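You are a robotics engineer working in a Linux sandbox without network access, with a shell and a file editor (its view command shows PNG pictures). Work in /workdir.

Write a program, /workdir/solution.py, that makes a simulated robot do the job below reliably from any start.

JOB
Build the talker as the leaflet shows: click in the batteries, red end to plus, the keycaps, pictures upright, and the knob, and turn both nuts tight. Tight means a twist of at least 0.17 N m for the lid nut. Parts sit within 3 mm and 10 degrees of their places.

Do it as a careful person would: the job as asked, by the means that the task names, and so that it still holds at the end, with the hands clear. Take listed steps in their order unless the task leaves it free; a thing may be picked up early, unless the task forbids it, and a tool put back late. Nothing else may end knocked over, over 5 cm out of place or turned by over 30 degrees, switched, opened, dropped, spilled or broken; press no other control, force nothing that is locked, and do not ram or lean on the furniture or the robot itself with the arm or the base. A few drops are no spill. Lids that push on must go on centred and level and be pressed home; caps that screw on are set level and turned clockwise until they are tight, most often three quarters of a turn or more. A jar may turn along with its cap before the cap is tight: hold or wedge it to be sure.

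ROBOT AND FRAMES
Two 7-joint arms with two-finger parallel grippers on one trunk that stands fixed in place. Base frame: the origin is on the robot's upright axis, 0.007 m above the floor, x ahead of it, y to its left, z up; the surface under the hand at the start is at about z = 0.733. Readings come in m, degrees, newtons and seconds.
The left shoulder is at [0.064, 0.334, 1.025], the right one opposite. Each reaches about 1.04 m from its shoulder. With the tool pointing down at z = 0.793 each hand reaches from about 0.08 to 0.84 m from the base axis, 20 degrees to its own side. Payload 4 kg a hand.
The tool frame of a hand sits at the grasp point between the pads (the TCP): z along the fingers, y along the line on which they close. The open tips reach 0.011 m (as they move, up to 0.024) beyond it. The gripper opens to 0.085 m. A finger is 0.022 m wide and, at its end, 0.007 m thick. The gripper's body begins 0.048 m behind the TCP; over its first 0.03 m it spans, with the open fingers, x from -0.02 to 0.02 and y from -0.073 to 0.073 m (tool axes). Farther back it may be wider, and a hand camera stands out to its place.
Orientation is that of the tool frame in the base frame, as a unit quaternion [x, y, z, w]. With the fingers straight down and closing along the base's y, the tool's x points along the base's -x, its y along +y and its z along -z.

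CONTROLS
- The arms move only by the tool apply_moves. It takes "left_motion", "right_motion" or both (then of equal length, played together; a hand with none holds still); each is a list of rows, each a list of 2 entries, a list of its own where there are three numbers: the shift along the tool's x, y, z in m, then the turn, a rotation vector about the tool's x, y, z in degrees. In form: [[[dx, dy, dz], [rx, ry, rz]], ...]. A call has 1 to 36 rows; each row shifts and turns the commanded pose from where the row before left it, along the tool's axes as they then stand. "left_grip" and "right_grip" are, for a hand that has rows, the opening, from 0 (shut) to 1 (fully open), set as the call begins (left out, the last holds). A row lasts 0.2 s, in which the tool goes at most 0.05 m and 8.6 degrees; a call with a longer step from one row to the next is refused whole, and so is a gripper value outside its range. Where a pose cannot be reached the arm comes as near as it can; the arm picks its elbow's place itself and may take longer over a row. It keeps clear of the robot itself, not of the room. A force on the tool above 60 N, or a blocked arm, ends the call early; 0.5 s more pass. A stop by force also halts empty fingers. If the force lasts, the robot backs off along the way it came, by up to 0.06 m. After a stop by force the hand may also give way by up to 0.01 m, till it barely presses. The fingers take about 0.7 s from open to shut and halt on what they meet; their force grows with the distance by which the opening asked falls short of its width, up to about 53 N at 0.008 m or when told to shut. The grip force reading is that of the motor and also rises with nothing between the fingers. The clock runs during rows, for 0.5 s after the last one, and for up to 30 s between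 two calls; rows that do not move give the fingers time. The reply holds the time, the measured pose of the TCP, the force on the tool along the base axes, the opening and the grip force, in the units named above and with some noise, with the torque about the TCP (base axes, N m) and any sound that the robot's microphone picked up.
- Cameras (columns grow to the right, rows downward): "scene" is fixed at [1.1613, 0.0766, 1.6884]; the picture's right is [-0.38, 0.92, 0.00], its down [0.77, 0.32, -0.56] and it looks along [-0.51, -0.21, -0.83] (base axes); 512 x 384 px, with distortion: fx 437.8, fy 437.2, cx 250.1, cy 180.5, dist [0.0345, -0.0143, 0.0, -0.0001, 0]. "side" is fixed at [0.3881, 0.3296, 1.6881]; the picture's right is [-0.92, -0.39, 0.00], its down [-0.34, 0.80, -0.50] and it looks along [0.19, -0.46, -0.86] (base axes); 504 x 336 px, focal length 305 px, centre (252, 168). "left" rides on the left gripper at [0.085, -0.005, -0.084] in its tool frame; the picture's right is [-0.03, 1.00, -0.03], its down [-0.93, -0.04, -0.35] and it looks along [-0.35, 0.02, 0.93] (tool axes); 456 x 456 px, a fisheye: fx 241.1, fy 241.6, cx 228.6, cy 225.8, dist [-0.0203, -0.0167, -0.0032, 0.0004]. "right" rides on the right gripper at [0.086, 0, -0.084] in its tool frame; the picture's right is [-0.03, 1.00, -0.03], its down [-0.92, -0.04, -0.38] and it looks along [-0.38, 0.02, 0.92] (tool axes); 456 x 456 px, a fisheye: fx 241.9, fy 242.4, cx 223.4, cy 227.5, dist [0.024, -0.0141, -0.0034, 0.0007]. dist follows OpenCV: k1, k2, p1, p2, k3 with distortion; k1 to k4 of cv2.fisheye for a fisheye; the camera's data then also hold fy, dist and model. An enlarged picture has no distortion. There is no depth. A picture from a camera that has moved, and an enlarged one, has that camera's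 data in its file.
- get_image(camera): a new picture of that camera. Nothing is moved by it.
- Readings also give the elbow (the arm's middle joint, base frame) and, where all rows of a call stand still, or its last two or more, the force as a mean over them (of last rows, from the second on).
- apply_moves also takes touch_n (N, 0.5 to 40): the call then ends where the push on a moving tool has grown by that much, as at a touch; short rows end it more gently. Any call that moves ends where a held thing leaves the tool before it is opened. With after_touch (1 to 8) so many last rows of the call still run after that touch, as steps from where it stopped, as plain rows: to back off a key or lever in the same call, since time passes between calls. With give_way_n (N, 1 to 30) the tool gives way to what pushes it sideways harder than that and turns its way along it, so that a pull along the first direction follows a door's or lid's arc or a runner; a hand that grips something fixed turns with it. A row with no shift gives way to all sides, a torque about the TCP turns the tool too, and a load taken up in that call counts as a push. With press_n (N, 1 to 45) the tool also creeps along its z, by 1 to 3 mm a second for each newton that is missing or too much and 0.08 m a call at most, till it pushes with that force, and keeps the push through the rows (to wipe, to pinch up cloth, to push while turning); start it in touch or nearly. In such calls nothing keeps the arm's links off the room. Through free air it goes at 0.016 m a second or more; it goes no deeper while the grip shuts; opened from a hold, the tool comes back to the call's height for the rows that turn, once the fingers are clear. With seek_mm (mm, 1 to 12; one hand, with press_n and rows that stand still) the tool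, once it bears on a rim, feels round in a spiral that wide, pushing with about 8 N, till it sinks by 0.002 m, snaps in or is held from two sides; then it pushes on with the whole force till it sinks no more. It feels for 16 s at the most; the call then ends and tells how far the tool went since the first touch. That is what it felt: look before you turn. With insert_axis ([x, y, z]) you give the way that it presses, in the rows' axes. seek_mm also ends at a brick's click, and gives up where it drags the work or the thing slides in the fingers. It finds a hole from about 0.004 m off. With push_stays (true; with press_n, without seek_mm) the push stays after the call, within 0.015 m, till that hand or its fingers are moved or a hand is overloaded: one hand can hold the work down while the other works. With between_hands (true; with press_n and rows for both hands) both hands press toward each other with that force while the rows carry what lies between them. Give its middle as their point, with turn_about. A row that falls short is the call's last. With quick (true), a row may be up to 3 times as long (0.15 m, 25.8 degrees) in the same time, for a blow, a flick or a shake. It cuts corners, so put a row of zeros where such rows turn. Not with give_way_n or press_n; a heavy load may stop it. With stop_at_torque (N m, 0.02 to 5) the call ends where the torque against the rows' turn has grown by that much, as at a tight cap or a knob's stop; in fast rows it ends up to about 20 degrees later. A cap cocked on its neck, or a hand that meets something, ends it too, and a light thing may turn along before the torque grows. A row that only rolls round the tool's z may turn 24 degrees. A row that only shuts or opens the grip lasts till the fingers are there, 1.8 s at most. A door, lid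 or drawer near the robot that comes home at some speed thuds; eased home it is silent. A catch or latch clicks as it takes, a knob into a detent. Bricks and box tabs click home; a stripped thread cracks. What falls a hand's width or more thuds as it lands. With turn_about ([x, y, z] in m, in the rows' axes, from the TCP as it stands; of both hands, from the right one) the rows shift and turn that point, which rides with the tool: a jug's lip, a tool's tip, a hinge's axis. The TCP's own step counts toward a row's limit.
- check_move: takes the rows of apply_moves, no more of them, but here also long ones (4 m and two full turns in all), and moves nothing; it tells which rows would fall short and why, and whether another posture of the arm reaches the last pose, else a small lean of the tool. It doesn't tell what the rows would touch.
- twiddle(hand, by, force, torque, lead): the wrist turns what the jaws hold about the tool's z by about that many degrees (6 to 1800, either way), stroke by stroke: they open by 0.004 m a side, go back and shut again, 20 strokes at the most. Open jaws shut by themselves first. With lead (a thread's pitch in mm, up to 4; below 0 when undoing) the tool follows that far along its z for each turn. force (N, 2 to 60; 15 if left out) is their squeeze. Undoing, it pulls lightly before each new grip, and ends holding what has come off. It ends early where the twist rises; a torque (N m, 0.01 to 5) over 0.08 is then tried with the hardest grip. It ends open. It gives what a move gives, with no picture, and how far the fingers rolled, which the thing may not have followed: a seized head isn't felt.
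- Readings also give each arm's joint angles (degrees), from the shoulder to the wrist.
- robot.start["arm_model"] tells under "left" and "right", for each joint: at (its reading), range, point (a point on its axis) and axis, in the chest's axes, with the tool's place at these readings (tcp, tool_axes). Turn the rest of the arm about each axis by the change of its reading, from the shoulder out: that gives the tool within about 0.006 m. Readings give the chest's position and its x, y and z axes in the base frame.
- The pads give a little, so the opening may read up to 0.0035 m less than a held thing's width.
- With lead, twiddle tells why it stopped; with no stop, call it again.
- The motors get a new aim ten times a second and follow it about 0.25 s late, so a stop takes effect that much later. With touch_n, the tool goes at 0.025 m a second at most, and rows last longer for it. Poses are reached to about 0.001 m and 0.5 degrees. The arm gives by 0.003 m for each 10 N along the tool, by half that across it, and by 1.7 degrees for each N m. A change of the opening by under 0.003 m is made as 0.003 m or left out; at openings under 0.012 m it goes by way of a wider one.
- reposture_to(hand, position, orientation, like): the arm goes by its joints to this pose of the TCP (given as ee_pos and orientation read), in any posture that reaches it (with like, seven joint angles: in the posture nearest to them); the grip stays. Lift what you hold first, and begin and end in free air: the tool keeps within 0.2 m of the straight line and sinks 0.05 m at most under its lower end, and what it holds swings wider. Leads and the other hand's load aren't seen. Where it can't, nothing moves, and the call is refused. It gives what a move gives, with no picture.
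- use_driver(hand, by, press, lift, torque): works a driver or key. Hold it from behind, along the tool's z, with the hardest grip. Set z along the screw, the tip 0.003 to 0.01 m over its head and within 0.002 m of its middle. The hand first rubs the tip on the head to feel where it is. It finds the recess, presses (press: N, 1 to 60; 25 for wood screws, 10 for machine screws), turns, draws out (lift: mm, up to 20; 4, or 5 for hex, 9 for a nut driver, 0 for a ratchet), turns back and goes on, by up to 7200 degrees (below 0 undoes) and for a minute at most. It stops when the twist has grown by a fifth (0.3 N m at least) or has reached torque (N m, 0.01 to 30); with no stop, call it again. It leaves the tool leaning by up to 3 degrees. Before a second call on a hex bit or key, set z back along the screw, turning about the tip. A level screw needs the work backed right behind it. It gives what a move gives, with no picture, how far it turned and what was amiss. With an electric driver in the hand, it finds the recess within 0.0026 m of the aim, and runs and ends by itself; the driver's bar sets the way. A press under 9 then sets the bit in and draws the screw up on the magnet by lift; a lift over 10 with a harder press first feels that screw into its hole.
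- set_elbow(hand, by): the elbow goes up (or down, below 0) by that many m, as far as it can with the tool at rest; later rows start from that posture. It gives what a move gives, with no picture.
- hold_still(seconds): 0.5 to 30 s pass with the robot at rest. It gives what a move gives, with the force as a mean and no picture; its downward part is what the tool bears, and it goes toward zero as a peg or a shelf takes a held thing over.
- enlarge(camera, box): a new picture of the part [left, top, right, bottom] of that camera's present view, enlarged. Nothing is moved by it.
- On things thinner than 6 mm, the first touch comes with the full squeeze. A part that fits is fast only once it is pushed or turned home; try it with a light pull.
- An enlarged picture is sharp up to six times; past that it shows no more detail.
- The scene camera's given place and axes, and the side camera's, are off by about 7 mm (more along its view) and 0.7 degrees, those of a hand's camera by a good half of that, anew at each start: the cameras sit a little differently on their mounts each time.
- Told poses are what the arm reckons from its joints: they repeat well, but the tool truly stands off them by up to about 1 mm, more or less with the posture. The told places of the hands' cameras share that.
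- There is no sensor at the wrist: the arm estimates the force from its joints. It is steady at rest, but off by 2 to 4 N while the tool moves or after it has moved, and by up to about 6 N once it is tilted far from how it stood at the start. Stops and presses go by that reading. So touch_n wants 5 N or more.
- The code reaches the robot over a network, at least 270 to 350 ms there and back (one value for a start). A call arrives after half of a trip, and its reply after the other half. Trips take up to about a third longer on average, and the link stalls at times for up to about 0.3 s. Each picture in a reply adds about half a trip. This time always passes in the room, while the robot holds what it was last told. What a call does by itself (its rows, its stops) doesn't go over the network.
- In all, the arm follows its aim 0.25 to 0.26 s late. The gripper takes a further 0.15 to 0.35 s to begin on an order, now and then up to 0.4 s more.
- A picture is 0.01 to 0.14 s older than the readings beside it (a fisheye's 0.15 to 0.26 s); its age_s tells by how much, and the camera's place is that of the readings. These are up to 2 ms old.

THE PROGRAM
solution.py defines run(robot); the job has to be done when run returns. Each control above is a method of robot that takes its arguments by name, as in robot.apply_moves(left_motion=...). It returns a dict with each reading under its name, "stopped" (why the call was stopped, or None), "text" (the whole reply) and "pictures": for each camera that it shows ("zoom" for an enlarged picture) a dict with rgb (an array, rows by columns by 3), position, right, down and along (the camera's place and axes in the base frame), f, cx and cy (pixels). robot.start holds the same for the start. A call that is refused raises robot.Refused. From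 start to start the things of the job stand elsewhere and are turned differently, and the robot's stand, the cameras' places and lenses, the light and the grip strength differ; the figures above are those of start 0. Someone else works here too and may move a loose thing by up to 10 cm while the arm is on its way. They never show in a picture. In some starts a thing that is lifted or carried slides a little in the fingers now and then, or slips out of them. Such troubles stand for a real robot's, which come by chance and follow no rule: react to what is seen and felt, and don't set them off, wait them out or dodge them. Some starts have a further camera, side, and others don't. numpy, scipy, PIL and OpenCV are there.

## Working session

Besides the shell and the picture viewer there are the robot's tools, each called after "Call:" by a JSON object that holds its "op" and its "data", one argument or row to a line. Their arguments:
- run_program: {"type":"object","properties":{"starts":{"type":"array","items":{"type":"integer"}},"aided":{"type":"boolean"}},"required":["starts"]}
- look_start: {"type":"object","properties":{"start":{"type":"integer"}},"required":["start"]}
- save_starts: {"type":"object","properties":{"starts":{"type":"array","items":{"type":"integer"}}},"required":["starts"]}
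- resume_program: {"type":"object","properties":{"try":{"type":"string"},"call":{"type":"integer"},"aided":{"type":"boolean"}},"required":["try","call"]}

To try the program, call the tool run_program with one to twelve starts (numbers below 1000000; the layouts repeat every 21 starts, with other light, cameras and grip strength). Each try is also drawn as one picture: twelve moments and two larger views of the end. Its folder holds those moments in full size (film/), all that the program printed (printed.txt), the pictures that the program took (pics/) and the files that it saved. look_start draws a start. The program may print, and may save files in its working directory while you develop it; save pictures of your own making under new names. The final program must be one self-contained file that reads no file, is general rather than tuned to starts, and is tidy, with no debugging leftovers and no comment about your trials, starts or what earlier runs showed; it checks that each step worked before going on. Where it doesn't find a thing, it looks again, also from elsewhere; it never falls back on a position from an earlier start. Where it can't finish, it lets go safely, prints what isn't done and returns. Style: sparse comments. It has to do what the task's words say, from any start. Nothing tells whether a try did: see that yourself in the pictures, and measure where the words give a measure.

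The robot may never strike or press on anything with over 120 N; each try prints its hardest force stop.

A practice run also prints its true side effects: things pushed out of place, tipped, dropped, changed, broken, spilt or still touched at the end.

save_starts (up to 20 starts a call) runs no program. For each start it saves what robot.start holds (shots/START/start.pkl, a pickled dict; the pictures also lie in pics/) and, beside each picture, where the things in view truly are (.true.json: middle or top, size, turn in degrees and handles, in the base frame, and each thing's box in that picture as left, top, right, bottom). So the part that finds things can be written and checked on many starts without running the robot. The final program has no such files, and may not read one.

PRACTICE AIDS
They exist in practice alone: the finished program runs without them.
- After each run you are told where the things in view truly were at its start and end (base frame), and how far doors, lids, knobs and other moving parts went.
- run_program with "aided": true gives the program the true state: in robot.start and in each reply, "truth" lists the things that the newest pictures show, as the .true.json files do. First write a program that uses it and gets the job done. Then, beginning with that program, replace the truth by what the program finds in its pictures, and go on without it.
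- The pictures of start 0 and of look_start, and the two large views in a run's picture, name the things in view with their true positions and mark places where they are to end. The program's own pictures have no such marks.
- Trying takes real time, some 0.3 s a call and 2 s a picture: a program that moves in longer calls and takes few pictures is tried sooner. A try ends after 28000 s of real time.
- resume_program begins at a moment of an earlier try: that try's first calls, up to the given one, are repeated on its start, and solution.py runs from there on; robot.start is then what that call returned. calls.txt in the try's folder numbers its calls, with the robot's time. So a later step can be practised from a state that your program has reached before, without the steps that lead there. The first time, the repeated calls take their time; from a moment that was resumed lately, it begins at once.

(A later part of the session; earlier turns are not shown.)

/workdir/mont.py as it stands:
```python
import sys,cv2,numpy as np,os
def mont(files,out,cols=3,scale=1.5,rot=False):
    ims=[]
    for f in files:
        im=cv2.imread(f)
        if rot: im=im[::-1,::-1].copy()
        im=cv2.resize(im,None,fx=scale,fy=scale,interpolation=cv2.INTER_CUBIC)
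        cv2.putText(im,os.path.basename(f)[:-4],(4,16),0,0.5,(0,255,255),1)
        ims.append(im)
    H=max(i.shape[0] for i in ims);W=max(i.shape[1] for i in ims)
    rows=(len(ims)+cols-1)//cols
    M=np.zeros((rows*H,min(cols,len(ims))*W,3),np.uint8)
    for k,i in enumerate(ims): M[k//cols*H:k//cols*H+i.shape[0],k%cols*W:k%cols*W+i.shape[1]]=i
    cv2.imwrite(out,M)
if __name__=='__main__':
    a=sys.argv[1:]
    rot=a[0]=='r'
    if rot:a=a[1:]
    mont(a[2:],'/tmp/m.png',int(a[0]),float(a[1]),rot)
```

```bash
cd /workdir && ls -la . src dev runs && cat src/10_geometry.py src/20_shapes.py
```

```text
.:
total 60
drwxr-xr-x  8 agent agent 4096 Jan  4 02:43 .
drwxr-xr-x 22 root  root  4096 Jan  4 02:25 ..
drwxr-xr-x  2 agent agent 4096 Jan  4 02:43 dev
-rw-r--r--  1 agent agent  752 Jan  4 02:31 kin.py
-rw-r--r--  1 agent agent 4690 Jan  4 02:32 lib0.py
-rw-r--r--  1 agent agent  763 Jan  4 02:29 mont.py
drwxr-xr-x  2 agent agent 4096 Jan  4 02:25 pics
drwxr-xr-x  8 agent agent 4096 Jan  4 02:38 runs
drwxr-xr-x 27 agent agent 4096 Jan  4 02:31 shots
-rw-r--r--  1 agent agent 6285 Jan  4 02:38 solution.py
drwxr-xr-x  2 agent agent 4096 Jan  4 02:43 src
drwxr-xr-x  3 agent agent 4096 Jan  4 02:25 start0
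-rw-r--r--  1 agent agent  694 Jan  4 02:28 tab.py

dev:
total 7024
drwxr-xr-x 2 agent agent    4096 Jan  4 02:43 .
drwxr-xr-x 8 agent agent    4096 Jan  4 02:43 ..
-rw-r--r-- 1 agent agent     440 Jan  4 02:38 case0.pkl
-rw-r--r-- 1 agent agent    1646 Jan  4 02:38 case1.pkl
-rw-r--r-- 1 agent agent    1670 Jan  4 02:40 case2.pkl
-rw-r--r-- 1 agent agent     474 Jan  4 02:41 fix.pkl
-rw-r--r-- 1 agent agent 7121987 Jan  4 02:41 icons.pkl
-rw-r--r-- 1 agent agent    1059 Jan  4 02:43 load.py
-rw-r--r-- 1 agent agent    1453 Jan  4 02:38 m1.py
-rw-r--r-- 1 agent agent    1696 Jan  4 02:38 m2.py
-rw-r--r-- 1 agent agent     509 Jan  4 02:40 m3.py
-rw-r--r-- 1 agent agent     517 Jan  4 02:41 m4.py
-rw-r--r-- 1 agent agent    2208 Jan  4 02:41 m5.py
-rw-r--r-- 1 agent agent    2345 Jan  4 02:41 m6.py
-rw-r--r-- 1 agent agent     428 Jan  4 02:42 m7.py
-rw-r--r-- 1 agent agent    5214 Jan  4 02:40 meas.py
-rw-r--r-- 1 agent agent    1037 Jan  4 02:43 t1.py

runs:
total 32
drwxr-xr-x 8 agent agent 4096 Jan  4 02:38 .
drwxr-xr-x 8 agent agent 4096 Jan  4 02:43 ..
drwxr-xr-x 4 agent agent 4096 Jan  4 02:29 003_start0
drwxr-xr-x 4 agent agent 4096 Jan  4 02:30 004_start0
drwxr-xr-x 4 agent agent 4096 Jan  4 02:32 006_start0
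drwxr-xr-x 4 agent agent 4096 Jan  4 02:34 007_start0
drwxr-xr-x 4 agent agent 4096 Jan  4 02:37 008_start2
drwxr-xr-x 4 agent agent 4096 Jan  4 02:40 009_start0

src:
total 32
drwxr-xr-x 2 agent agent 4096 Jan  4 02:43 .
drwxr-xr-x 8 agent agent 4096 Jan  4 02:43 ..
-rw-r--r-- 1 agent agent 2217 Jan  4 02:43 10_geometry.py
-rw-r--r-- 1 agent agent 7637 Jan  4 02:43 20_shapes.py
-rw-r--r-- 1 agent agent 9649 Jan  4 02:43 30_vision.py
"""Builds the talker. Lengths are in mm, angles in degrees, poses are 4x4 matrices."""
import itertools

import cv2
import numpy as np
from numpy.linalg import inv, norm
from scipy import ndimage
from scipy.spatial.transform import Rotation


class Trouble(Exception):
    """A step did not work."""


# ---------------------------------------------------------------- geometry

UP = np.array([0.0, 0.0, 1.0])
FLIP = np.diag([1.0, -1.0, -1.0, 1.0])


def frame(place=(0, 0, 0), axes=None):
    pose = np.eye(4)
    pose[:3, 3] = place
    if axes is not None:
        pose[:3, :3] = axes
    return pose


def flat(x=0.0, y=0.0, z=0.0, yaw=0.0):
    c, s = np.cos(np.radians(yaw)), np.sin(np.radians(yaw))
    return np.array([[c, -s, 0, x], [s, c, 0, y], [0, 0, 1, z], [0, 0, 0, 1]])


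def turned(x=0.0, y=0.0, z=0.0):
    return frame(axes=cv2.Rodrigues(np.radians([x, y, z]))[0])


def nudge(six):
    return frame(six[:3]) @ turned(*six[3:])


def six_of(pose):
    return np.r_[pose[:3, 3], Rotation.from_matrix(pose[:3, :3]).as_rotvec(degrees=True)]


def moved(pose, points):
    return np.asarray(points, float) @ pose[:3, :3].T + pose[:3, 3]


def raised(pose, height):
    return flat(z=height) @ pose


def wrap(angle, period=360):
    return (angle + period / 2) % period - period / 2


def bearing(vector):
    return np.degrees(np.arctan2(vector[1], vector[0]))


def yaw_of(pose):
    return bearing(pose[:3, 0])


def tilt_of(pose):
    return np.degrees(np.arccos(np.clip(pose[2, 2], -1, 1)))


def unit(vectors):
    return vectors / (norm(vectors, axis=-1, keepdims=True) + 1e-12)


def block(x, y, width, depth, bottom, top):
    return np.array([[x - width / 2, y - depth / 2, bottom], [x + width / 2, y + depth / 2, top]])


def corners(box):
    return np.array(list(itertools.product(*box.T)))


def hidden(points, eye, boxes):
    """Tells for each point whether a box lies between it and the eye."""
    ray = eye - points + 1e-9
    out = np.zeros(len(points), bool)
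    for low, high in boxes:
        a, b = (low - points) / ray, (high - points) / ray
        enter = np.maximum(np.minimum(a, b).max(1), 0.003)
        out |= enter < np.minimum(np.maximum(a, b).min(1), 1)
    return out
# ---------------------------------------------------------------- shapes of the parts
# An edge sample is a place, a tangent and a shade: +1 where the side to the
# tangent's left is the brighter one, -1 where it is the darker, 0 where unknown.

def line(a, b, z, gap, shade=0):
    a, b = np.array([*a, z], float), np.array([*b, z], float)
    count = max(1, int(norm(b - a) / gap))
    share = (np.arange(count)[:, None] + 0.8) / (count + 0.6)
    return np.c_[a + share * (b - a), np.tile([*unit(b - a), shade], (count, 1))]


def polygon(points, z, gap, shade=0):
    sides = zip(points, np.roll(points, -1, 0))
    return np.vstack([line(a, b, z, gap, shade) for a, b in sides])


def oblong(x, y, width, depth, z, gap, shade=0, corner=0.0):
    points = np.array([(-1, -1), (1, -1), (1, 1), (-1, 1)]) * (width / 2, depth / 2) + (x, y)
    sides = [(a, b, corner * unit(b - a)) for a, b in zip(points, np.roll(points, -1, 0))]
    return np.vstack([line(a + cut, b - cut, z, gap, shade) for a, b, cut in sides])


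def circle(x, y, size, z, count, shade=0, flutes=0, swell=0.0):
    angle = (np.arange(count) + 0.5) * 2 * np.pi / count
    out = np.c_[np.cos(angle), np.sin(angle), 0 * angle]
    radius = (size / 2 + swell * np.cos(flutes * angle))[:, None]
    slope = (-swell * flutes * np.sin(flutes * angle))[:, None]
    tangent = unit(radius * np.cross(UP, out) + slope * out)
    return np.c_[radius * out + (x, y, z), tangent, np.full(count, shade)]


class Shape:
    """Edges to look for; marks are those that tell the part and its turn at a glance."""

    def __init__(self, size, face, marks, edges=(), solids=(), period=360):
        self.box = block(0, 0, size[0], size[1], 0, size[2])
        self.radius = size[0] / 2 if period < 90 else np.hypot(*size[:2]) / 2
        self.face, self.solids, self.period = face, list(solids), period
        self.marks, self.edges = np.vstack(marks), np.vstack([*marks, *edges])
        self.rest = 0.0

    def seen_from(self, eye, coarse=False):
        edges = self.marks if coarse else self.edges
        return edges[~hidden(edges[:, :3], eye, self.solids)]


class Cell(Shape):
    """A battery along x, red end ahead; its outline depends on the point of view."""

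    def __init__(self):
        super().__init__((50.5, 14.2, 14.2), 0.0, [np.zeros((0, 7))])
        self.rest = 7.1
        self.box[:, 2] -= self.rest

    def seen_from(self, eye, coarse=False):
        middle = np.arctan2(eye[2], eye[1])
        half = np.arccos(self.rest / max(np.hypot(eye[1], eye[2]), 8))
        rows = []
        for angle in (middle - half, middle + half):
            y, z = self.rest * np.cos(angle), self.rest * np.sin(angle)
            rows += [(x, y, z, 1, 0, 0, 0) for x in np.arange(-23, 23, 1.5)]
        for x in (-25.0, 10.4, 23.6):
            for angle in middle + np.linspace(-0.8, 0.8, 15) * half:
                c, s = np.cos(angle), np.sin(angle)
                rows.append((x, self.rest * c, self.rest * s, 0, -s, c, 0))
        return np.array(rows)


# Each key: its switch on the board, the shade of its picture, the picture's outline.
KEYS = {
    'more': ((-54, 25), -1, [(0, 13.2), (-9.1, 3.6), (-3.15, 3.6), (-3.15, -4.85), (3.15, -4.85),
                             (3.15, 3.6), (9.1, 3.6)]),
    'drink': ((0, 25), 1, [(7.2, 13.5), (1.8, 13.2), (-0.1, 8.5), (-6.8, 8.5), (-4.4, -5.25),
                           (4.4, -5.25), (6.8, 8.5), (1.4, 8.5), (2.9, 11.9), (7.2, 12.2)]),
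    'eat': ((54, 25), -1, [(8.7, 12.2), (7.4, 13.4), (-0.9, 5.2), (-0.2, 4.8), (-10.05, 4.8),
                           (-9.4, 1.1), (-7.2, -2.05), (-3.9, -4.15), (0, -4.9), (3.9, -4.15),
                           (7.2, -2.05), (9.4, 1.1), (10.05, 4.8), (1.3, 4.8)]),
    'yes': ((-54, -25), 1, [(10.6, 10.05), (7.8, 12.4), (-2.45, -0.05), (-7.3, 4.9), (-9.9, 2.35),
                            (-3.6, -4.1), (-1.0, -4.1)]),
    'no': ((0, -25), 1, [(-5.95, 12.45), (-8.45, 9.9), (-2.55, 4), (-8.45, -1.9), (-5.95, -4.45),
                         (0, 1.4), (5.95, -4.45), (8.45, -1.9), (2.55, 4), (8.45, 9.9),
                         (5.95, 12.45), (0, 6.6)]),
    'help': ((54, -25), -1, [(-2.85, 13.55), (-1.35, 0.8), (1.35, 0.8), (2.85, 13.55)]),
}
SWITCHES = [key[0] for key in KEYS.values()]
BOARD_Y = -30.0
WINDOWS = [(x, y + BOARD_Y) for x, y in SWITCHES]
SLOTS = [(-26.7, 58.0), (29.2, 58.0)]
STUDS = [(-94.0, -12.0), (94.0, -12.0)]
RING, SHAFT = (-78.8, 58.0), (80.0, 58.0)


def keycap_shape(name):
    _, shade, picture = KEYS[name]
    marks = [polygon(picture, 16, 0.7, shade), oblong(0, 0, 36, 36, 14.5, 3, corner=3.5)]
    if name == 'help':
        marks.append(circle(0, -3.25, 4.8, 16, 20, shade))
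    edges = [oblong(0, 0, 33, 33, 16, 2.5, corner=2.5), oblong(0, 0, 41, 41, 1.7, 2.5, corner=2.5)]
    return Shape((41, 41, 16), 16, marks, edges, [block(0, 0, 35.8, 35.8, 0, 14.6),
                                                  block(0, 0, 33, 33, 0, 16)])


def case_shape():
    arm, bar = 3.85, 1.25
    plus = np.array([(arm, -bar), (arm, bar), (bar, bar), (bar, arm), (-bar, arm), (-bar, bar),
                     (-arm, bar), (-arm, -bar), (-bar, -bar), (-bar, -arm), (bar, -arm), (bar, -bar)])
    marks = [oblong(0, 0, 216, 180, 13, 6, corner=8), oblong(0, 0, 208.7, 172.7, 13, 6, corner=8),
             circle(*RING, 28.9, 12.6, 20), oblong(*SHAFT, 17.6, 17.6, 21.5, 2, corner=1),
             oblong(1.1, 58, 111.2, 21.6, 10.35, 4, -1, corner=1)]
    edges = [circle(x, y, 9.3, 11.6, 10) for x in (-72, 72) for y in (12, -72)]
    for x, y in SLOTS:
        edges += [oblong(x - 18.65, y, 7.7, 2.5, 10.35, 1.2, 1),
                  polygon(plus + (x + 18.65, y), 10.35, 2)]
    solids = [block(*SHAFT, 17.6, 17.6, 0, 21.5), block(*SHAFT, 6, 6, 0, 43)]
    solids += [block(x, y, 12, 12, 0, 40) for x, y in STUDS]
    solids += [block(x, 58, width, 20, 0, 21) for x, width in ((-54, 3), (1.2, 5), (56.5, 3))]
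    return Shape((216, 180, 43), 13, marks, edges, solids)


def board_shape():
    marks = [oblong(0, 0, 160, 100, 2, 8, corner=4), oblong(27, 0, 14, 14, 2.6, 1.5),
             circle(-27, 0, 6, 2, 14), circle(27, 38, 6, 2, 14)]
    edges, solids = [], []
    for x, y in SWITCHES:
        marks += [oblong(x, y, 28.1, 28.1, 2, 4, corner=4), oblong(x, y, 6.2, 6.2, 18.2, 3, 1)]
        edges.append(oblong(x, y, 15.6, 15.6, 11.8, 4, corner=1))
        solids += [block(x, y, 15.6, 15.6, 0, 11.8), block(x, y, 6.2, 6.2, 0, 18.2)]
    return Shape((160, 100, 19), 2, marks, edges, solids)


def lid_shape():
    grille = [(i, j) for i in range(-3, 4) for j in range(-3, 4) if i * i + j * j in (0, 8, 9)]
    marks = [oblong(0, 0, 215.4, 179.5, 19.6, 8, corner=9), circle(*SHAFT, 8.3, 19.6, 16, -1),
             oblong(0, 28, 76, 14, 36.4, 3, corner=4)]
    marks += [oblong(x, y, 38.3, 38.3, 19.6, 5, corner=1) for x, y in WINDOWS]
    edges = [circle(x, y, 6.7, 19.6, 12) for x, y in STUDS]
    edges += [circle(-79 + 5.4 * i, 58 + 5.4 * j, 2.8, 19.6, 4, -1) for i, j in grille]
    return Shape((216, 180, 38), 19.6, marks, edges, [block(0, 28, 75.6, 13.6, 0, 36.6)])


CASE, BOARD, LID, CELL = case_shape(), board_shape(), lid_shape(), Cell()
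KEYCAPS = {name: keycap_shape(name) for name in KEYS}
SPEAKER = Shape((38, 38, 21), 21, [circle(0, 0, 35.2, 21, 60), circle(0, 0, 38, 19.4, 40)],
                period=0)
NUT = Shape((24, 24, 12), 12, [circle(0, 0, 23.05, 11.9, 72, 0, 18, 0.35),
                               circle(0, 0, 6.6, 12, 28)], period=20)
KNOB = Shape((26, 26, 17), 17, [circle(0, 0, 23.7, 17, 72, 0, 12, 0.45),
                                circle(0, 0, 25.0, 16.3, 72, 0, 12, 0.45)], period=30)
```

```bash
cd /workdir && cat src/30_vision.py dev/load.py lib0.py
```

```text
# ---------------------------------------------------------------- fitting shapes to pictures

LYING = (5, 5, 1.0, 0.05, 0.05, 10)
LOOSE = (5, 5, 3.0, 3, 3, 10)


class View:
    """An enlarged picture with its camera; screens are (pose, boxes) that hide things in it."""

    def __init__(self, picture, mount_error, screens=()):
        self.told = camera_pose(picture)
        self.pose = self.told @ mount_error
        self.focal = picture['f']
        self.centre = np.array([picture['cx'], picture['cy']]) - 0.5
        self.rgb = np.asarray(picture['rgb'], np.uint8)
        self.size = np.array(self.rgb.shape[1::-1])
        self.screens = list(screens)
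        self.image = cv2.GaussianBlur(16 * np.sqrt(self.rgb + np.float32(10)), (0, 0), 0.9)
        self.grain = np.median(norm(np.diff(self.image[::4], axis=1), axis=2))

    @property
    def eye(self):
        return self.pose[:3, 3]

    def project(self, points):
        local = (points - self.eye) @ self.pose[:3, :3]
        return local[..., :2] / np.maximum(local[..., 2:], 1) * self.focal + self.centre

    def pixel_size(self, point):
        return abs((point - self.eye) @ self.pose[:3, 2]) / self.focal

    def shows(self, points):
        spots = self.project(points)
        clear = ((spots > 3) & (spots < self.size - 4)).all(1)
        for pose, boxes in self.screens:
            clear &= ~hidden(moved(inv(pose), points), moved(inv(pose), self.eye), boxes)
        return clear

    def flatten(self, points, image):
        """Samples the image at a grid of points; also tells which of them are in clear view."""
        clear = np.zeros(self.rgb.shape[:2], np.uint8)
        clear[2:-2, 2:-2] = 1
        for pose, boxes in self.screens:
            for box in boxes:
                hull = cv2.convexHull(self.project(moved(pose, corners(box))).astype(np.int32))
                cv2.fillConvexPoly(clear, hull, 0)
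        spots = self.project(points).astype(np.float32)
        return (cv2.remap(image, spots, None, cv2.INTER_LINEAR, borderMode=cv2.BORDER_REPLICATE),
                cv2.remap(clear, spots, None, cv2.INTER_NEAREST) > 0)

    def edge_field(self, plane, half, step):
        """Edge directions on a plane: two channels without their sense, two from dark to bright."""
        ticks = np.arange(-half, half + 1) * step
        x, y = np.meshgrid(ticks, ticks)
        ratio = step / self.pixel_size(plane[:3, 3])
        image = cv2.GaussianBlur(self.image, (0, 0), ratio / 2) if ratio > 1.5 else self.image
        patch, clear = self.flatten(moved(plane, np.dstack([x, y, 0 * x])), image)
        gy, gx = np.gradient(patch, axis=(0, 1))
        power = (gx * gx + gy * gy).sum(2)
        floor = max(9 * np.median(power), 2.0 * min(ratio, 3)) + 0.15 * cv2.dilate(power, np.ones((5, 5)))
        lx, ly = gx.sum(2), gy.sum(2)
        length = np.sqrt(lx * lx + ly * ly + 3 * floor)
        field = np.dstack([(gx * gx - gy * gy).sum(2) / (power + floor),
                           2 * (gx * gy).sum(2) / (power + floor), lx / length, ly / length])
        return (field * clear[..., None]).astype(np.float32)

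    def search(self, shape, guess, reach, turns, step, coarse=True):
        """Slides and turns the shape in its own plane; gives the best score and pose."""
        plane = guess @ flat(z=shape.face)
        half, slide = int(1.25 * shape.radius / step) + 2, int(np.ceil(reach / step))
        field = self.edge_field(plane, half + slide, step)
        eye = moved(inv(plane), self.eye)
        best = (-1.0, guess)
        for turn in turns:
            pose = guess @ flat(yaw=turn)
            edges = shape.seen_from(moved(inv(pose), self.eye), coarse)
            if len(edges) < 12:
                continue
            points = moved(inv(plane) @ pose, [edges[:, :3], edges[:, :3] + 0.1 * edges[:, 3:6]])
            points = eye[:2] + (points[..., :2] - eye[:2]) * eye[2] / (eye[2] - points[..., 2:])
            tx, ty = unit(points[1] - points[0]).T
            shade = edges[:, 6]
            weights = np.c_[(ty * ty - tx * tx) * (shade == 0), -2 * tx * ty * (shade == 0),
                            -ty * shade, tx * shade]
            cells = np.clip(np.rint(points[0] / step).astype(int) + half, 0, 2 * half)
            stamp = np.zeros((2 * half + 1, 2 * half + 1, 4), np.float32)
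            np.add.at(stamp, (cells[:, 1], cells[:, 0]), weights / len(edges))
            _, score, _, cell = cv2.minMaxLoc(cv2.matchTemplate(field, stamp, cv2.TM_CCORR))
            if score > best[0]:
                best = (score, guess @ flat(*(np.array(cell) - slide) * step, 0, turn))
        return best

    def match(self, shape, pose, reach):
        """Pairs the shape's visible edge samples with the nearest edges in the picture."""
        edges = shape.seen_from(moved(inv(pose), self.eye))
        edges = edges[self.shows(moved(pose, edges[:, :3]))]
        if len(edges) < 12:
            return np.zeros((0, 3)), np.zeros((0, 2)), np.zeros((0, 2)), 12
        spots = self.project(moved(pose, edges[:, :3]))
        along = unit(self.project(moved(pose, edges[:, :3] + 0.1 * edges[:, 3:6])) - spots)
        across = np.c_[along[:, 1], -along[:, 0]]
        ticks = np.arange(-reach - 1, reach + 1.1, 0.5)
        probes = spots[:, None] + ticks[:, None] * across[:, None]
        profile = sum(cv2.remap(self.image, (probes + side * along[:, None]).astype(np.float32), None,
                                cv2.INTER_CUBIC, borderMode=cv2.BORDER_REPLICATE)
                      for side in (-1.5, 0, 1.5)) / 3
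        slope = profile[:, 2:] - profile[:, :-2]
        strength = norm(slope, axis=2) * (slope.sum(2) * edges[:, 6:] >= 0)
        before, here, after = strength[:, :-2], strength[:, 1:-1], strength[:, 2:]
        least = max(1.5, 2.5 * self.grain)
        merit = np.minimum(here, 5 * least) * np.exp(-1.4 * (ticks[2:-2] / reach) ** 2)
        merit *= (here >= before) & (here > after) & (here > least)
        found = merit.max(1) > 0
        pick = np.arange(len(edges)), merit.argmax(1)
        bend = before[pick] - 2 * here[pick] + after[pick] - 1e-6
        offset = ticks[2:-2][pick[1]] + 0.25 * (before[pick] - after[pick]) / bend
        targets = spots + across * offset[:, None]
        return edges[found, :3], targets[found], across[found], len(edges)

    def refine(self, shape, guess, slack, reaches=(4, 2.5, 2)):
        """Gives the share of the visible edges that fit, and the fitted pose."""
        pivot = flat(z=shape.face)
        change = np.zeros(6)

        def pose_of(six):
            return guess @ pivot @ nudge(six) @ inv(pivot)

        for reach in reaches:
            points, targets, across, count = self.match(shape, pose_of(change), reach)
            if len(points) < 10:
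                return 0.0, guess

            def misfit(six):
                return ((self.project(moved(pose_of(six), points)) - targets) * across).sum(1)

            change = robust_fit(misfit, change, slack, reach / 3)
        return (abs(misfit(change)) < 1.0).sum() / count, pose_of(change)

    def locate(self, shape, guess, reach, swing, slack=LYING):
        """Finds the shape within reach and swing of a guess; gives the fit's share and the pose."""
        pixel = self.pixel_size(guess[:3, 3])
        step = max(shape.radius / (32 if shape.radius < 50 else 80), pixel)
        swing = min(swing, shape.period / 2)
        pose = guess
        for coarse in (True, False):
            angle = np.degrees(1.8 * step / shape.radius)
            turns = np.linspace(-swing, swing, 2 * int(np.ceil(swing / angle)) + 1)
            _, pose = self.search(shape, pose, reach, turns, step, coarse)
            reach, step = 3 * step, max(step / 3, pixel)
            swing = min(swing, angle) if shape.period > 90 else swing
        return self.refine(shape, pose, slack)


def camera_pose(picture):
    axes = np.array([picture['right'], picture['down'], picture['along']]).T
    return frame(np.array(picture['position']) * 1000, Rotation.from_matrix(axes).as_matrix())


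def robust_fit(misfit, start, slack, scale):
    """Gauss-Newton steps that discount outliers; slack is each unknown's expected size."""
    values, prior = np.array(start, float), 1 / np.square(np.array(slack, float))
    for _ in range(4):
        error = misfit(values)
        slopes = np.array([(misfit(values + 1e-3 * axis) - error) * 1e3
                           for axis in np.eye(len(values))])
        weighted = slopes / (1 + (error / scale) ** 2) ** 2
        values -= np.linalg.solve(weighted @ slopes.T + np.diag(prior),
                                  weighted @ error + prior * values)
    return values


def fit_mount(sightings, shape):
    """From fits of one still shape in several views: the camera's mount error and the pose."""
    matches = [(view, *view.match(shape, pose, 2)[:3]) for view, pose in sightings]
    first = sightings[0][1]
    guess = flat(*first[:3, 3], yaw_of(first))

    def misfit(values):
        errors = []
        for (view, points, targets, across), sag in zip(matches, values[12:].reshape(-1, 3)):
            view.pose = frame(sag) @ view.told @ nudge(values[:6])
            spots = view.project(moved(guess @ nudge(values[6:12]), points))
            errors.append(((spots - targets) * across).sum(1))
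        return np.concatenate(errors)

    slack = [4, 4, 4, 0.5, 0.5, 0.5, 20, 20, 20, 0.05, 0.05, 5] + [0.25] * 3 * len(matches)
    values = np.zeros(len(slack))
    for scale in (100, 3, 0.7):
        values = robust_fit(misfit, values, slack, scale)
    return nudge(values[:6]), guess @ nudge(values[6:12]), abs(values[12:]).max()
import glob,os
_d=os.path.dirname(os.path.abspath(__file__))
for _f in sorted(glob.glob(_d+'/../src/*.py')): exec(compile(open(_f).read(),_f,'exec'))
import pickle,time
np.set_printoptions(suppress=True,precision=2,linewidth=200)
def save(f,im): cv2.imwrite(f,im[...,::-1])
def overlay(v,shape,T,s=1,txt=''):
    im=cv2.resize(v.rgb,None,fx=s,fy=s,interpolation=cv2.INTER_CUBIC)
    if shape is not None:
        e=shape.seen_from(moved(inv(T),v.eye));P=moved(T,e[:,:3]);P=P[v.shows(P)]
        for u in (v.project(P)+.5)*s-.5: cv2.circle(im,(int(u[0]*16),int(u[1]*16)),14,(255,0,255),-1,cv2.LINE_AA,4)
    cv2.putText(im,txt,(4,16),0,.5,(255,255,0),1)
    return im
def sheet(ims,cols,f='/tmp/m.png'):
    H=max(i.shape[0] for i in ims);W=max(i.shape[1] for i in ims)
    M=np.zeros(((len(ims)+cols-1)//cols*H,min(cols,len(ims))*W,3),np.uint8)
    for k,i in enumerate(ims): M[k//cols*H:k//cols*H+i.shape[0],k%cols*W:k%cols*W+i.shape[1]]=i
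    save(f,M)
def ps(T): return f"[{T[0,3]:.2f} {T[1,3]:.2f} {T[2,3]:.2f} yaw {yaw_of(T):.2f} tilt {tilt_of(T):.2f}]"
import numpy as np, pickle, time, cv2
from scipy.spatial.transform import Rotation as Rot
np.set_printoptions(suppress=True, linewidth=200)
def down(yaw=0., tilt=0.):
    return Rot.from_euler('z', yaw, degrees=True) * Rot.from_quat([1,0,0,0]) * Rot.from_euler('y', tilt, degrees=True)
SH = {'left': np.array([.06,.33,1.0246]), 'right': np.array([.06,-.33,1.0246])}
def ik(h, p, R):
    sg = 1 if h == 'right' else -1
    w = p - 0.3095*R.apply([0,0,1]) - SH[h]
    d = np.linalg.norm(w); a, b = .4208, .3144
    if d > .730: return None
    az = np.arctan2(w[1], w[0])
    j4 = np.arccos((d*d-a*a-b*b)/(2*a*b))
    j2 = np.arctan2(np.hypot(*w[:2]), w[2]) - np.arctan2(b*np.sin(j4), a+b*np.cos(j4))
    W = (Rot.from_euler('ZY', [az, j2+j4]).inv()*R*Rot.from_euler('z', np.pi)).as_euler('ZYZ')
    if abs(W[0]) > np.pi/2 and W[1] < 1: W = [W[0]-np.pi*np.sign(W[0]), -W[1], W[2]-np.pi*np.sign(W[2])]
    return np.degrees([sg*az, j2, 0, j4, -sg*W[0], W[1], -sg*W[2]])
def azim(h, P): return np.degrees(np.arctan2(P[1]-SH[h][1], P[0]-SH[h][0]))
def proj(c, P):
    P = np.atleast_2d(P) - c['position']
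    X = np.stack([P@c['right'], P@c['down'], P@c['along']], 1)
    if c.get('model') == 'fisheye':
        r = np.hypot(X[:,0], X[:,1])+1e-12; th = np.arctan2(r, X[:,2]); k = c['dist']
        td = th*(1+k[0]*th**2+k[1]*th**4+k[2]*th**6+k[3]*th**8)
        return np.stack([c['cx']+c['f']*td*X[:,0]/r, c['cy']+c['fy']*td*X[:,1]/r], 1)
    return np.stack([c['cx']+c['f']*X[:,0]/X[:,2], c['cy']+c.get('fy',c['f'])*X[:,1]/X[:,2]], 1)

LOG = []
def ext(robot, cam, P, rad):
    c = robot.start['pictures'][cam]; u = proj(c, np.array(P))[0]; h = c['f']*rad/np.linalg.norm(np.array(P)-c['position'])
    return robot.enlarge(camera=cam, box=[int(v) for v in np.clip([u[0]-h, u[1]-h, u[0]+h, u[1]+h], 0, c['rgb'].shape[1::-1]*2)])
class Arm:
    def __init__(s, robot, h):
        s.r, s.h = robot, h
        s.take(robot.start)
        c = robot.start['pictures'].get(h) or robot.get_image(camera=h)['pictures'][h]
        s.c = {k: v for k, v in c.items() if k != 'rgb'}
        s.loc = {k: s.R.inv().apply(c[k] - (s.p if k == 'position' else 0)) for k in ('position','right','down','along')}
    def take(s, o):
        s.o = o; s.p = np.array(o[s.h+'_ee_pos']); s.R = Rot.from_quat(o[s.h+'_orientation'])
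    def cam(s):
        c = dict(s.c)
        for k, v in s.loc.items(): c[k] = s.R.apply(v) + (s.p if k == 'position' else 0)
        return c
    def zoom(s, P, rad, tag=''):
        c = s.cam(); P = np.array(P)
        d = P-c['position']
        u = proj(c, P)[0]; h = max(c['f']*rad/np.linalg.norm(d), 38)
        box = [u[0]-h, u[1]-h, u[0]+h, u[1]+h]
        o = s.r.enlarge(camera=s.h, box=[int(round(np.clip(b,0,456))) for b in box])
        z = o['pictures']['zoom']
        print(' ', tag, np.round(box), z['f'], z['cx'], z['cy'], proj(z, P).round())
        LOG.append(dict(tag=tag, hand=s.h, pic=z, p=s.o[s.h+'_ee_pos'], q=s.o[s.h+'_orientation'], joints=s.o[s.h+'_joint angles'], width=s.o[s.h+'_width'], truth=o.get('truth')))
        return z
    def view(s, P, dist, yaw=0, tilt=22):
        R = down(yaw+azim(s.h, P), tilt)
        p = np.array(P) - R.apply(s.loc['along'])*dist - R.apply(s.loc['position'])
        return s.go(p, R)
    def rep(s, tag, p, R, o):
        s.take(o)
        print(tag, s.h, np.round(p,4), 'err', np.round((s.p-p)*1000,1), np.round((R.inv()*s.R).as_rotvec(degrees=True),2), o[s.h+'_joint angles'], o['stopped'], o[s.h+'_ft_force'], o[s.h+'_width'], o[s.h+'_finger_force'], o['time_s'], [(k, v) for k, v in o.items() if not k.startswith(('left','right','chest')) and k not in ('stopped','text','time_s','truth','pictures')])
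        return o
    def posture(s, p, R):
        q = ik(s.h, np.array(p), R); print('like', q.round(1))
        return s.rep('posture', p, R, s.r.reposture_to(hand=s.h, position=list(p), orientation=list(R.as_quat()), like=list(q)))
    def go(s, p, R=None, grip=None, step=0.045, still=2, **kw):
        R = s.R if R is None else R
        p = np.array(p, float)
        q = ik(s.h, p, R)
        if q is None or abs(q[5]) > 115 or abs(q[6]) > 172:
            print('unreachable', p, q); return None
        rv = (s.R.inv()*R).as_rotvec()
        n = max(1, int(np.ceil(max(np.linalg.norm(p-s.p)/step, np.degrees(np.linalg.norm(rv))/8))))
        rows = []
        c = s.R
        for i in range(n):
            rows.append([list(c.inv().apply((p-s.p)/n)), list(np.degrees(rv)/n)])
            c = c*Rot.from_rotvec(rv/n)
        rows += [[[0,0,0],[0,0,0]]]*still
        a = {s.h+'_motion': rows}
        if grip is not None: a[s.h+'_grip'] = grip
        return s.rep('go', p, R, s.r.apply_moves(**a, **kw))
```

View /workdir/start0/pics/000_scene.png

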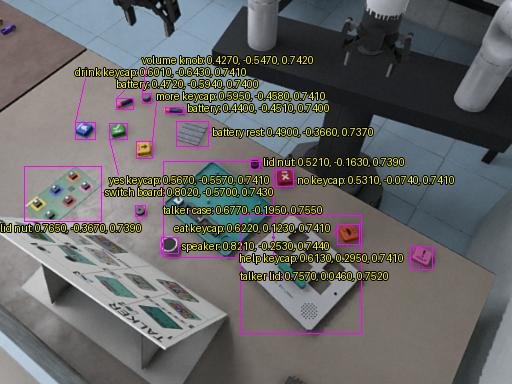

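```bash
cd /workdir && cat tab.py && ls shots/0 shots/0/pics && cat shots/0/pics/000_scene.true.json | head -60 && cat dev/t1.py
```

```text
import json,glob,pickle,numpy as np
allp={}
for s in range(21):
    th={}
    for f in glob.glob(f'shots/{s}/pics/*.true.json'):
        for t in json.load(open(f))['things']:
            th[(t['name'],tuple(t['centre']))]=t
    d=pickle.load(open(f'shots/{s}/start.pkl','rb'))
    o=f"{s} n={len(th)} L{d['left_ee_pos']} R{d['right_ee_pos']} "
    for (n,c),t in sorted(th.items()):
        allp.setdefault(n,[]).append(list(c)+[t['yaw'],t['tilt']]+t['size'])
        if n in('talker case','talker lid','switch board'): o+=f"{n[-4:]} {c} {t['yaw']} | "
    print(o)
np.set_printoptions(suppress=True,linewidth=200)
for n,v in allp.items():
    v=np.array(v); print(n,len(v),v.min(0),v.max(0))
shots/0:
pics
start.pkl

shots/0/pics:
000_left.json
000_left.png
000_left.true.json
000_right.json
000_right.png
000_right.true.json
000_scene.json
000_scene.png
000_scene.true.json
000_side.json
000_side.png
000_side.true.json
{"time_s": 0.0, "things": [{"name": "talker case", "centre": [0.677, -0.195, 0.755], "size": [0.216, 0.18, 0.043], "yaw": -108.0, "tilt": 0, "foot_top_z": [0.733, 0.776], "box": [163, 161, 273, 257]}, {"name": "speaker", "centre": [0.821, -0.253, 0.744], "size": [0.038, 0.038, 0.021], "yaw": 25.0, "tilt": 0, "foot_top_z": [0.733, 0.754], "box": [161, 237, 178, 253]}, {"name": "switch board", "centre": [0.802, -0.57, 0.743], "size": [0.16, 0.1, 0.019], "yaw": 164.0, "tilt": 0, "foot_top_z": [0.733, 0.752], "box": [24, 166, 101, 221]}, {"name": "talker lid", "centre": [0.757, 0.046, 0.752], "size": [0.216, 0.18, 0.038], "yaw": -113.0, "tilt": 0, "foot_top_z": [0.733, 0.771], "box": [240, 215, 361, 333]}, {"name": "battery", "centre":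 [0.472, -0.594, 0.74], "size": [0.05, 0.014, 0.014], "yaw": -32.0, "tilt": 0, "foot_top_z": [0.733, 0.747], "box": [116, 98, 133, 109]}, {"name": "battery", "centre": [0.44, -0.451, 0.74], "size": [0.05, 0.014, 0.014], "yaw": -73.0, "tilt": 0, "foot_top_z": [0.733, 0.747], "box": [165, 107, 183, 113]}, {"name": "more keycap", "centre": [0.595, -0.458, 0.741], "size": [0.041, 0.041, 0.016], "yaw": 34.0, "tilt": 0, "foot_top_z": [0.733, 0.749], "box": [136, 141, 152, 158]}, {"name": "drink keycap", "centre": [0.601, -0.643, 0.741], "size": [0.041, 0.041, 0.016], "yaw": -3.0, "tilt": 0, "foot_top_z": [0.733, 0.749], "box": [75, 122, 95, 139]}, {"name": "eat keycap", "centre": [0.622, 0.123, 0.741], "size": [0.041, 0.041, 0.016], "yaw": -138.0, "tilt": 0, "foot_top_z": [0.733, 0.749], "box": [337, 224, 359, 244]}, {"name": "yes keycap", "centre": [0.567, -0.557, 0.741], "size": [0.041, 0.041, 0.016], "yaw": 134.0, "tilt": 0, "foot_top_z": [0.733, 0.749], "box": [109, 123, 127, 139]}, {"name": "no keycap", "centre": [0.531, -0.074, 0.741], "size": [0.041, 0.041, 0.016], "yaw": -60.0, "tilt": 0, "foot_top_z": [0.733, 0.749], "box": [276, 169, 293, 186]}, {"name": "help keycap", "centre": [0.613, 0.295, 0.741], "size": [0.041, 0.041, 0.016], "yaw": 82.0, "tilt": 0, "foot_top_z": [0.733, 0.749], "box": [410, 246, 432, 269]}, {"name": "lid nut", "centre": [0.521, -0.163, 0.739], "size": [0.024, 0.024, 0.012], "yaw": -37.0, "tilt": 0, "foot_top_z": [0.733, 0.745], "box": [250, 159, 259, 169]}, {"name": "lid nut", "centre": [0.765, -0.367, 0.739], "size": [0.024, 0.024, 0.012], "yaw": 1.0, "tilt": 0, "foot_top_z": [0.733, 0.745], "box": [135, 205, 145, 216]}, {"name": "volume knob", "centre": [0.427, -0.547, 0.742], "size": [0.026, 0.026, 0.017], "yaw": -79.0, "tilt": 0, "foot_top_z":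 [0.733, 0.75], "box": [142, 93, 151, 103]}, {"name": "battery rest", "centre": [0.49, -0.366, 0.737], "size": [0.066, 0.072, 0.008], "yaw": -86.0, "tilt": 0, "foot_top_z": [0.733, 0.741], "box": [176, 121, 208, 146]}]}from load import *
L=pickle.load(open('../runs/007_start0/log.pkl','rb'))+pickle.load(open('../runs/009_start0/log.pkl','rb'))
fixR,fixL=pickle.load(open('fix.pkl','rb'))
S={'talker case':CASE,'talker lid':LID,'switch board':BOARD,'battery':CELL,'speaker':SPEAKER,'lid nut':NUT,'volume knob':KNOB,**{k+' keycap':s for k,s in KEYCAPS.items()}}
rng=np.random.default_rng(0);sg=[]
for l in L:
    if l['tag'] not in S: continue
    t=[t for t in l['truth'] if t['name']==l['tag']]
    if not t: continue
    t=t[0];sh=S[l['tag']]
    v=View(l['pic'],fixR if l['hand']=='right' else fixL)
    g=flat(t['centre'][0]*1000+rng.uniform(-5,5),t['centre'][1]*1000+rng.uniform(-5,5),733.3+sh.rest,rng.uniform(0,360))
    t0=time.time();q,T=v.locate(sh,g,8,180)
    print(l['tag'],round(q,2),ps(T),t['yaw'],round(time.time()-t0,2),round(v.grain,2))
    if sh is CASE: sg.append((v,T))
for sub in (range(13),[0,4,7,9],[1,4,7,9],[0,1,3,6]):
    for v,_ in sg: v.pose=v.told@fixR
    f,T,e=fit_mount([sg[i] for i in sub],CASE);print(six_of(f),ps(T),e)
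```

```bash
cd /workdir && python3 mont.py 3 1 shots/{1,2,3,4,5,6,7,8,9}/pics/000_scene.png
```

```text
(no output)
```

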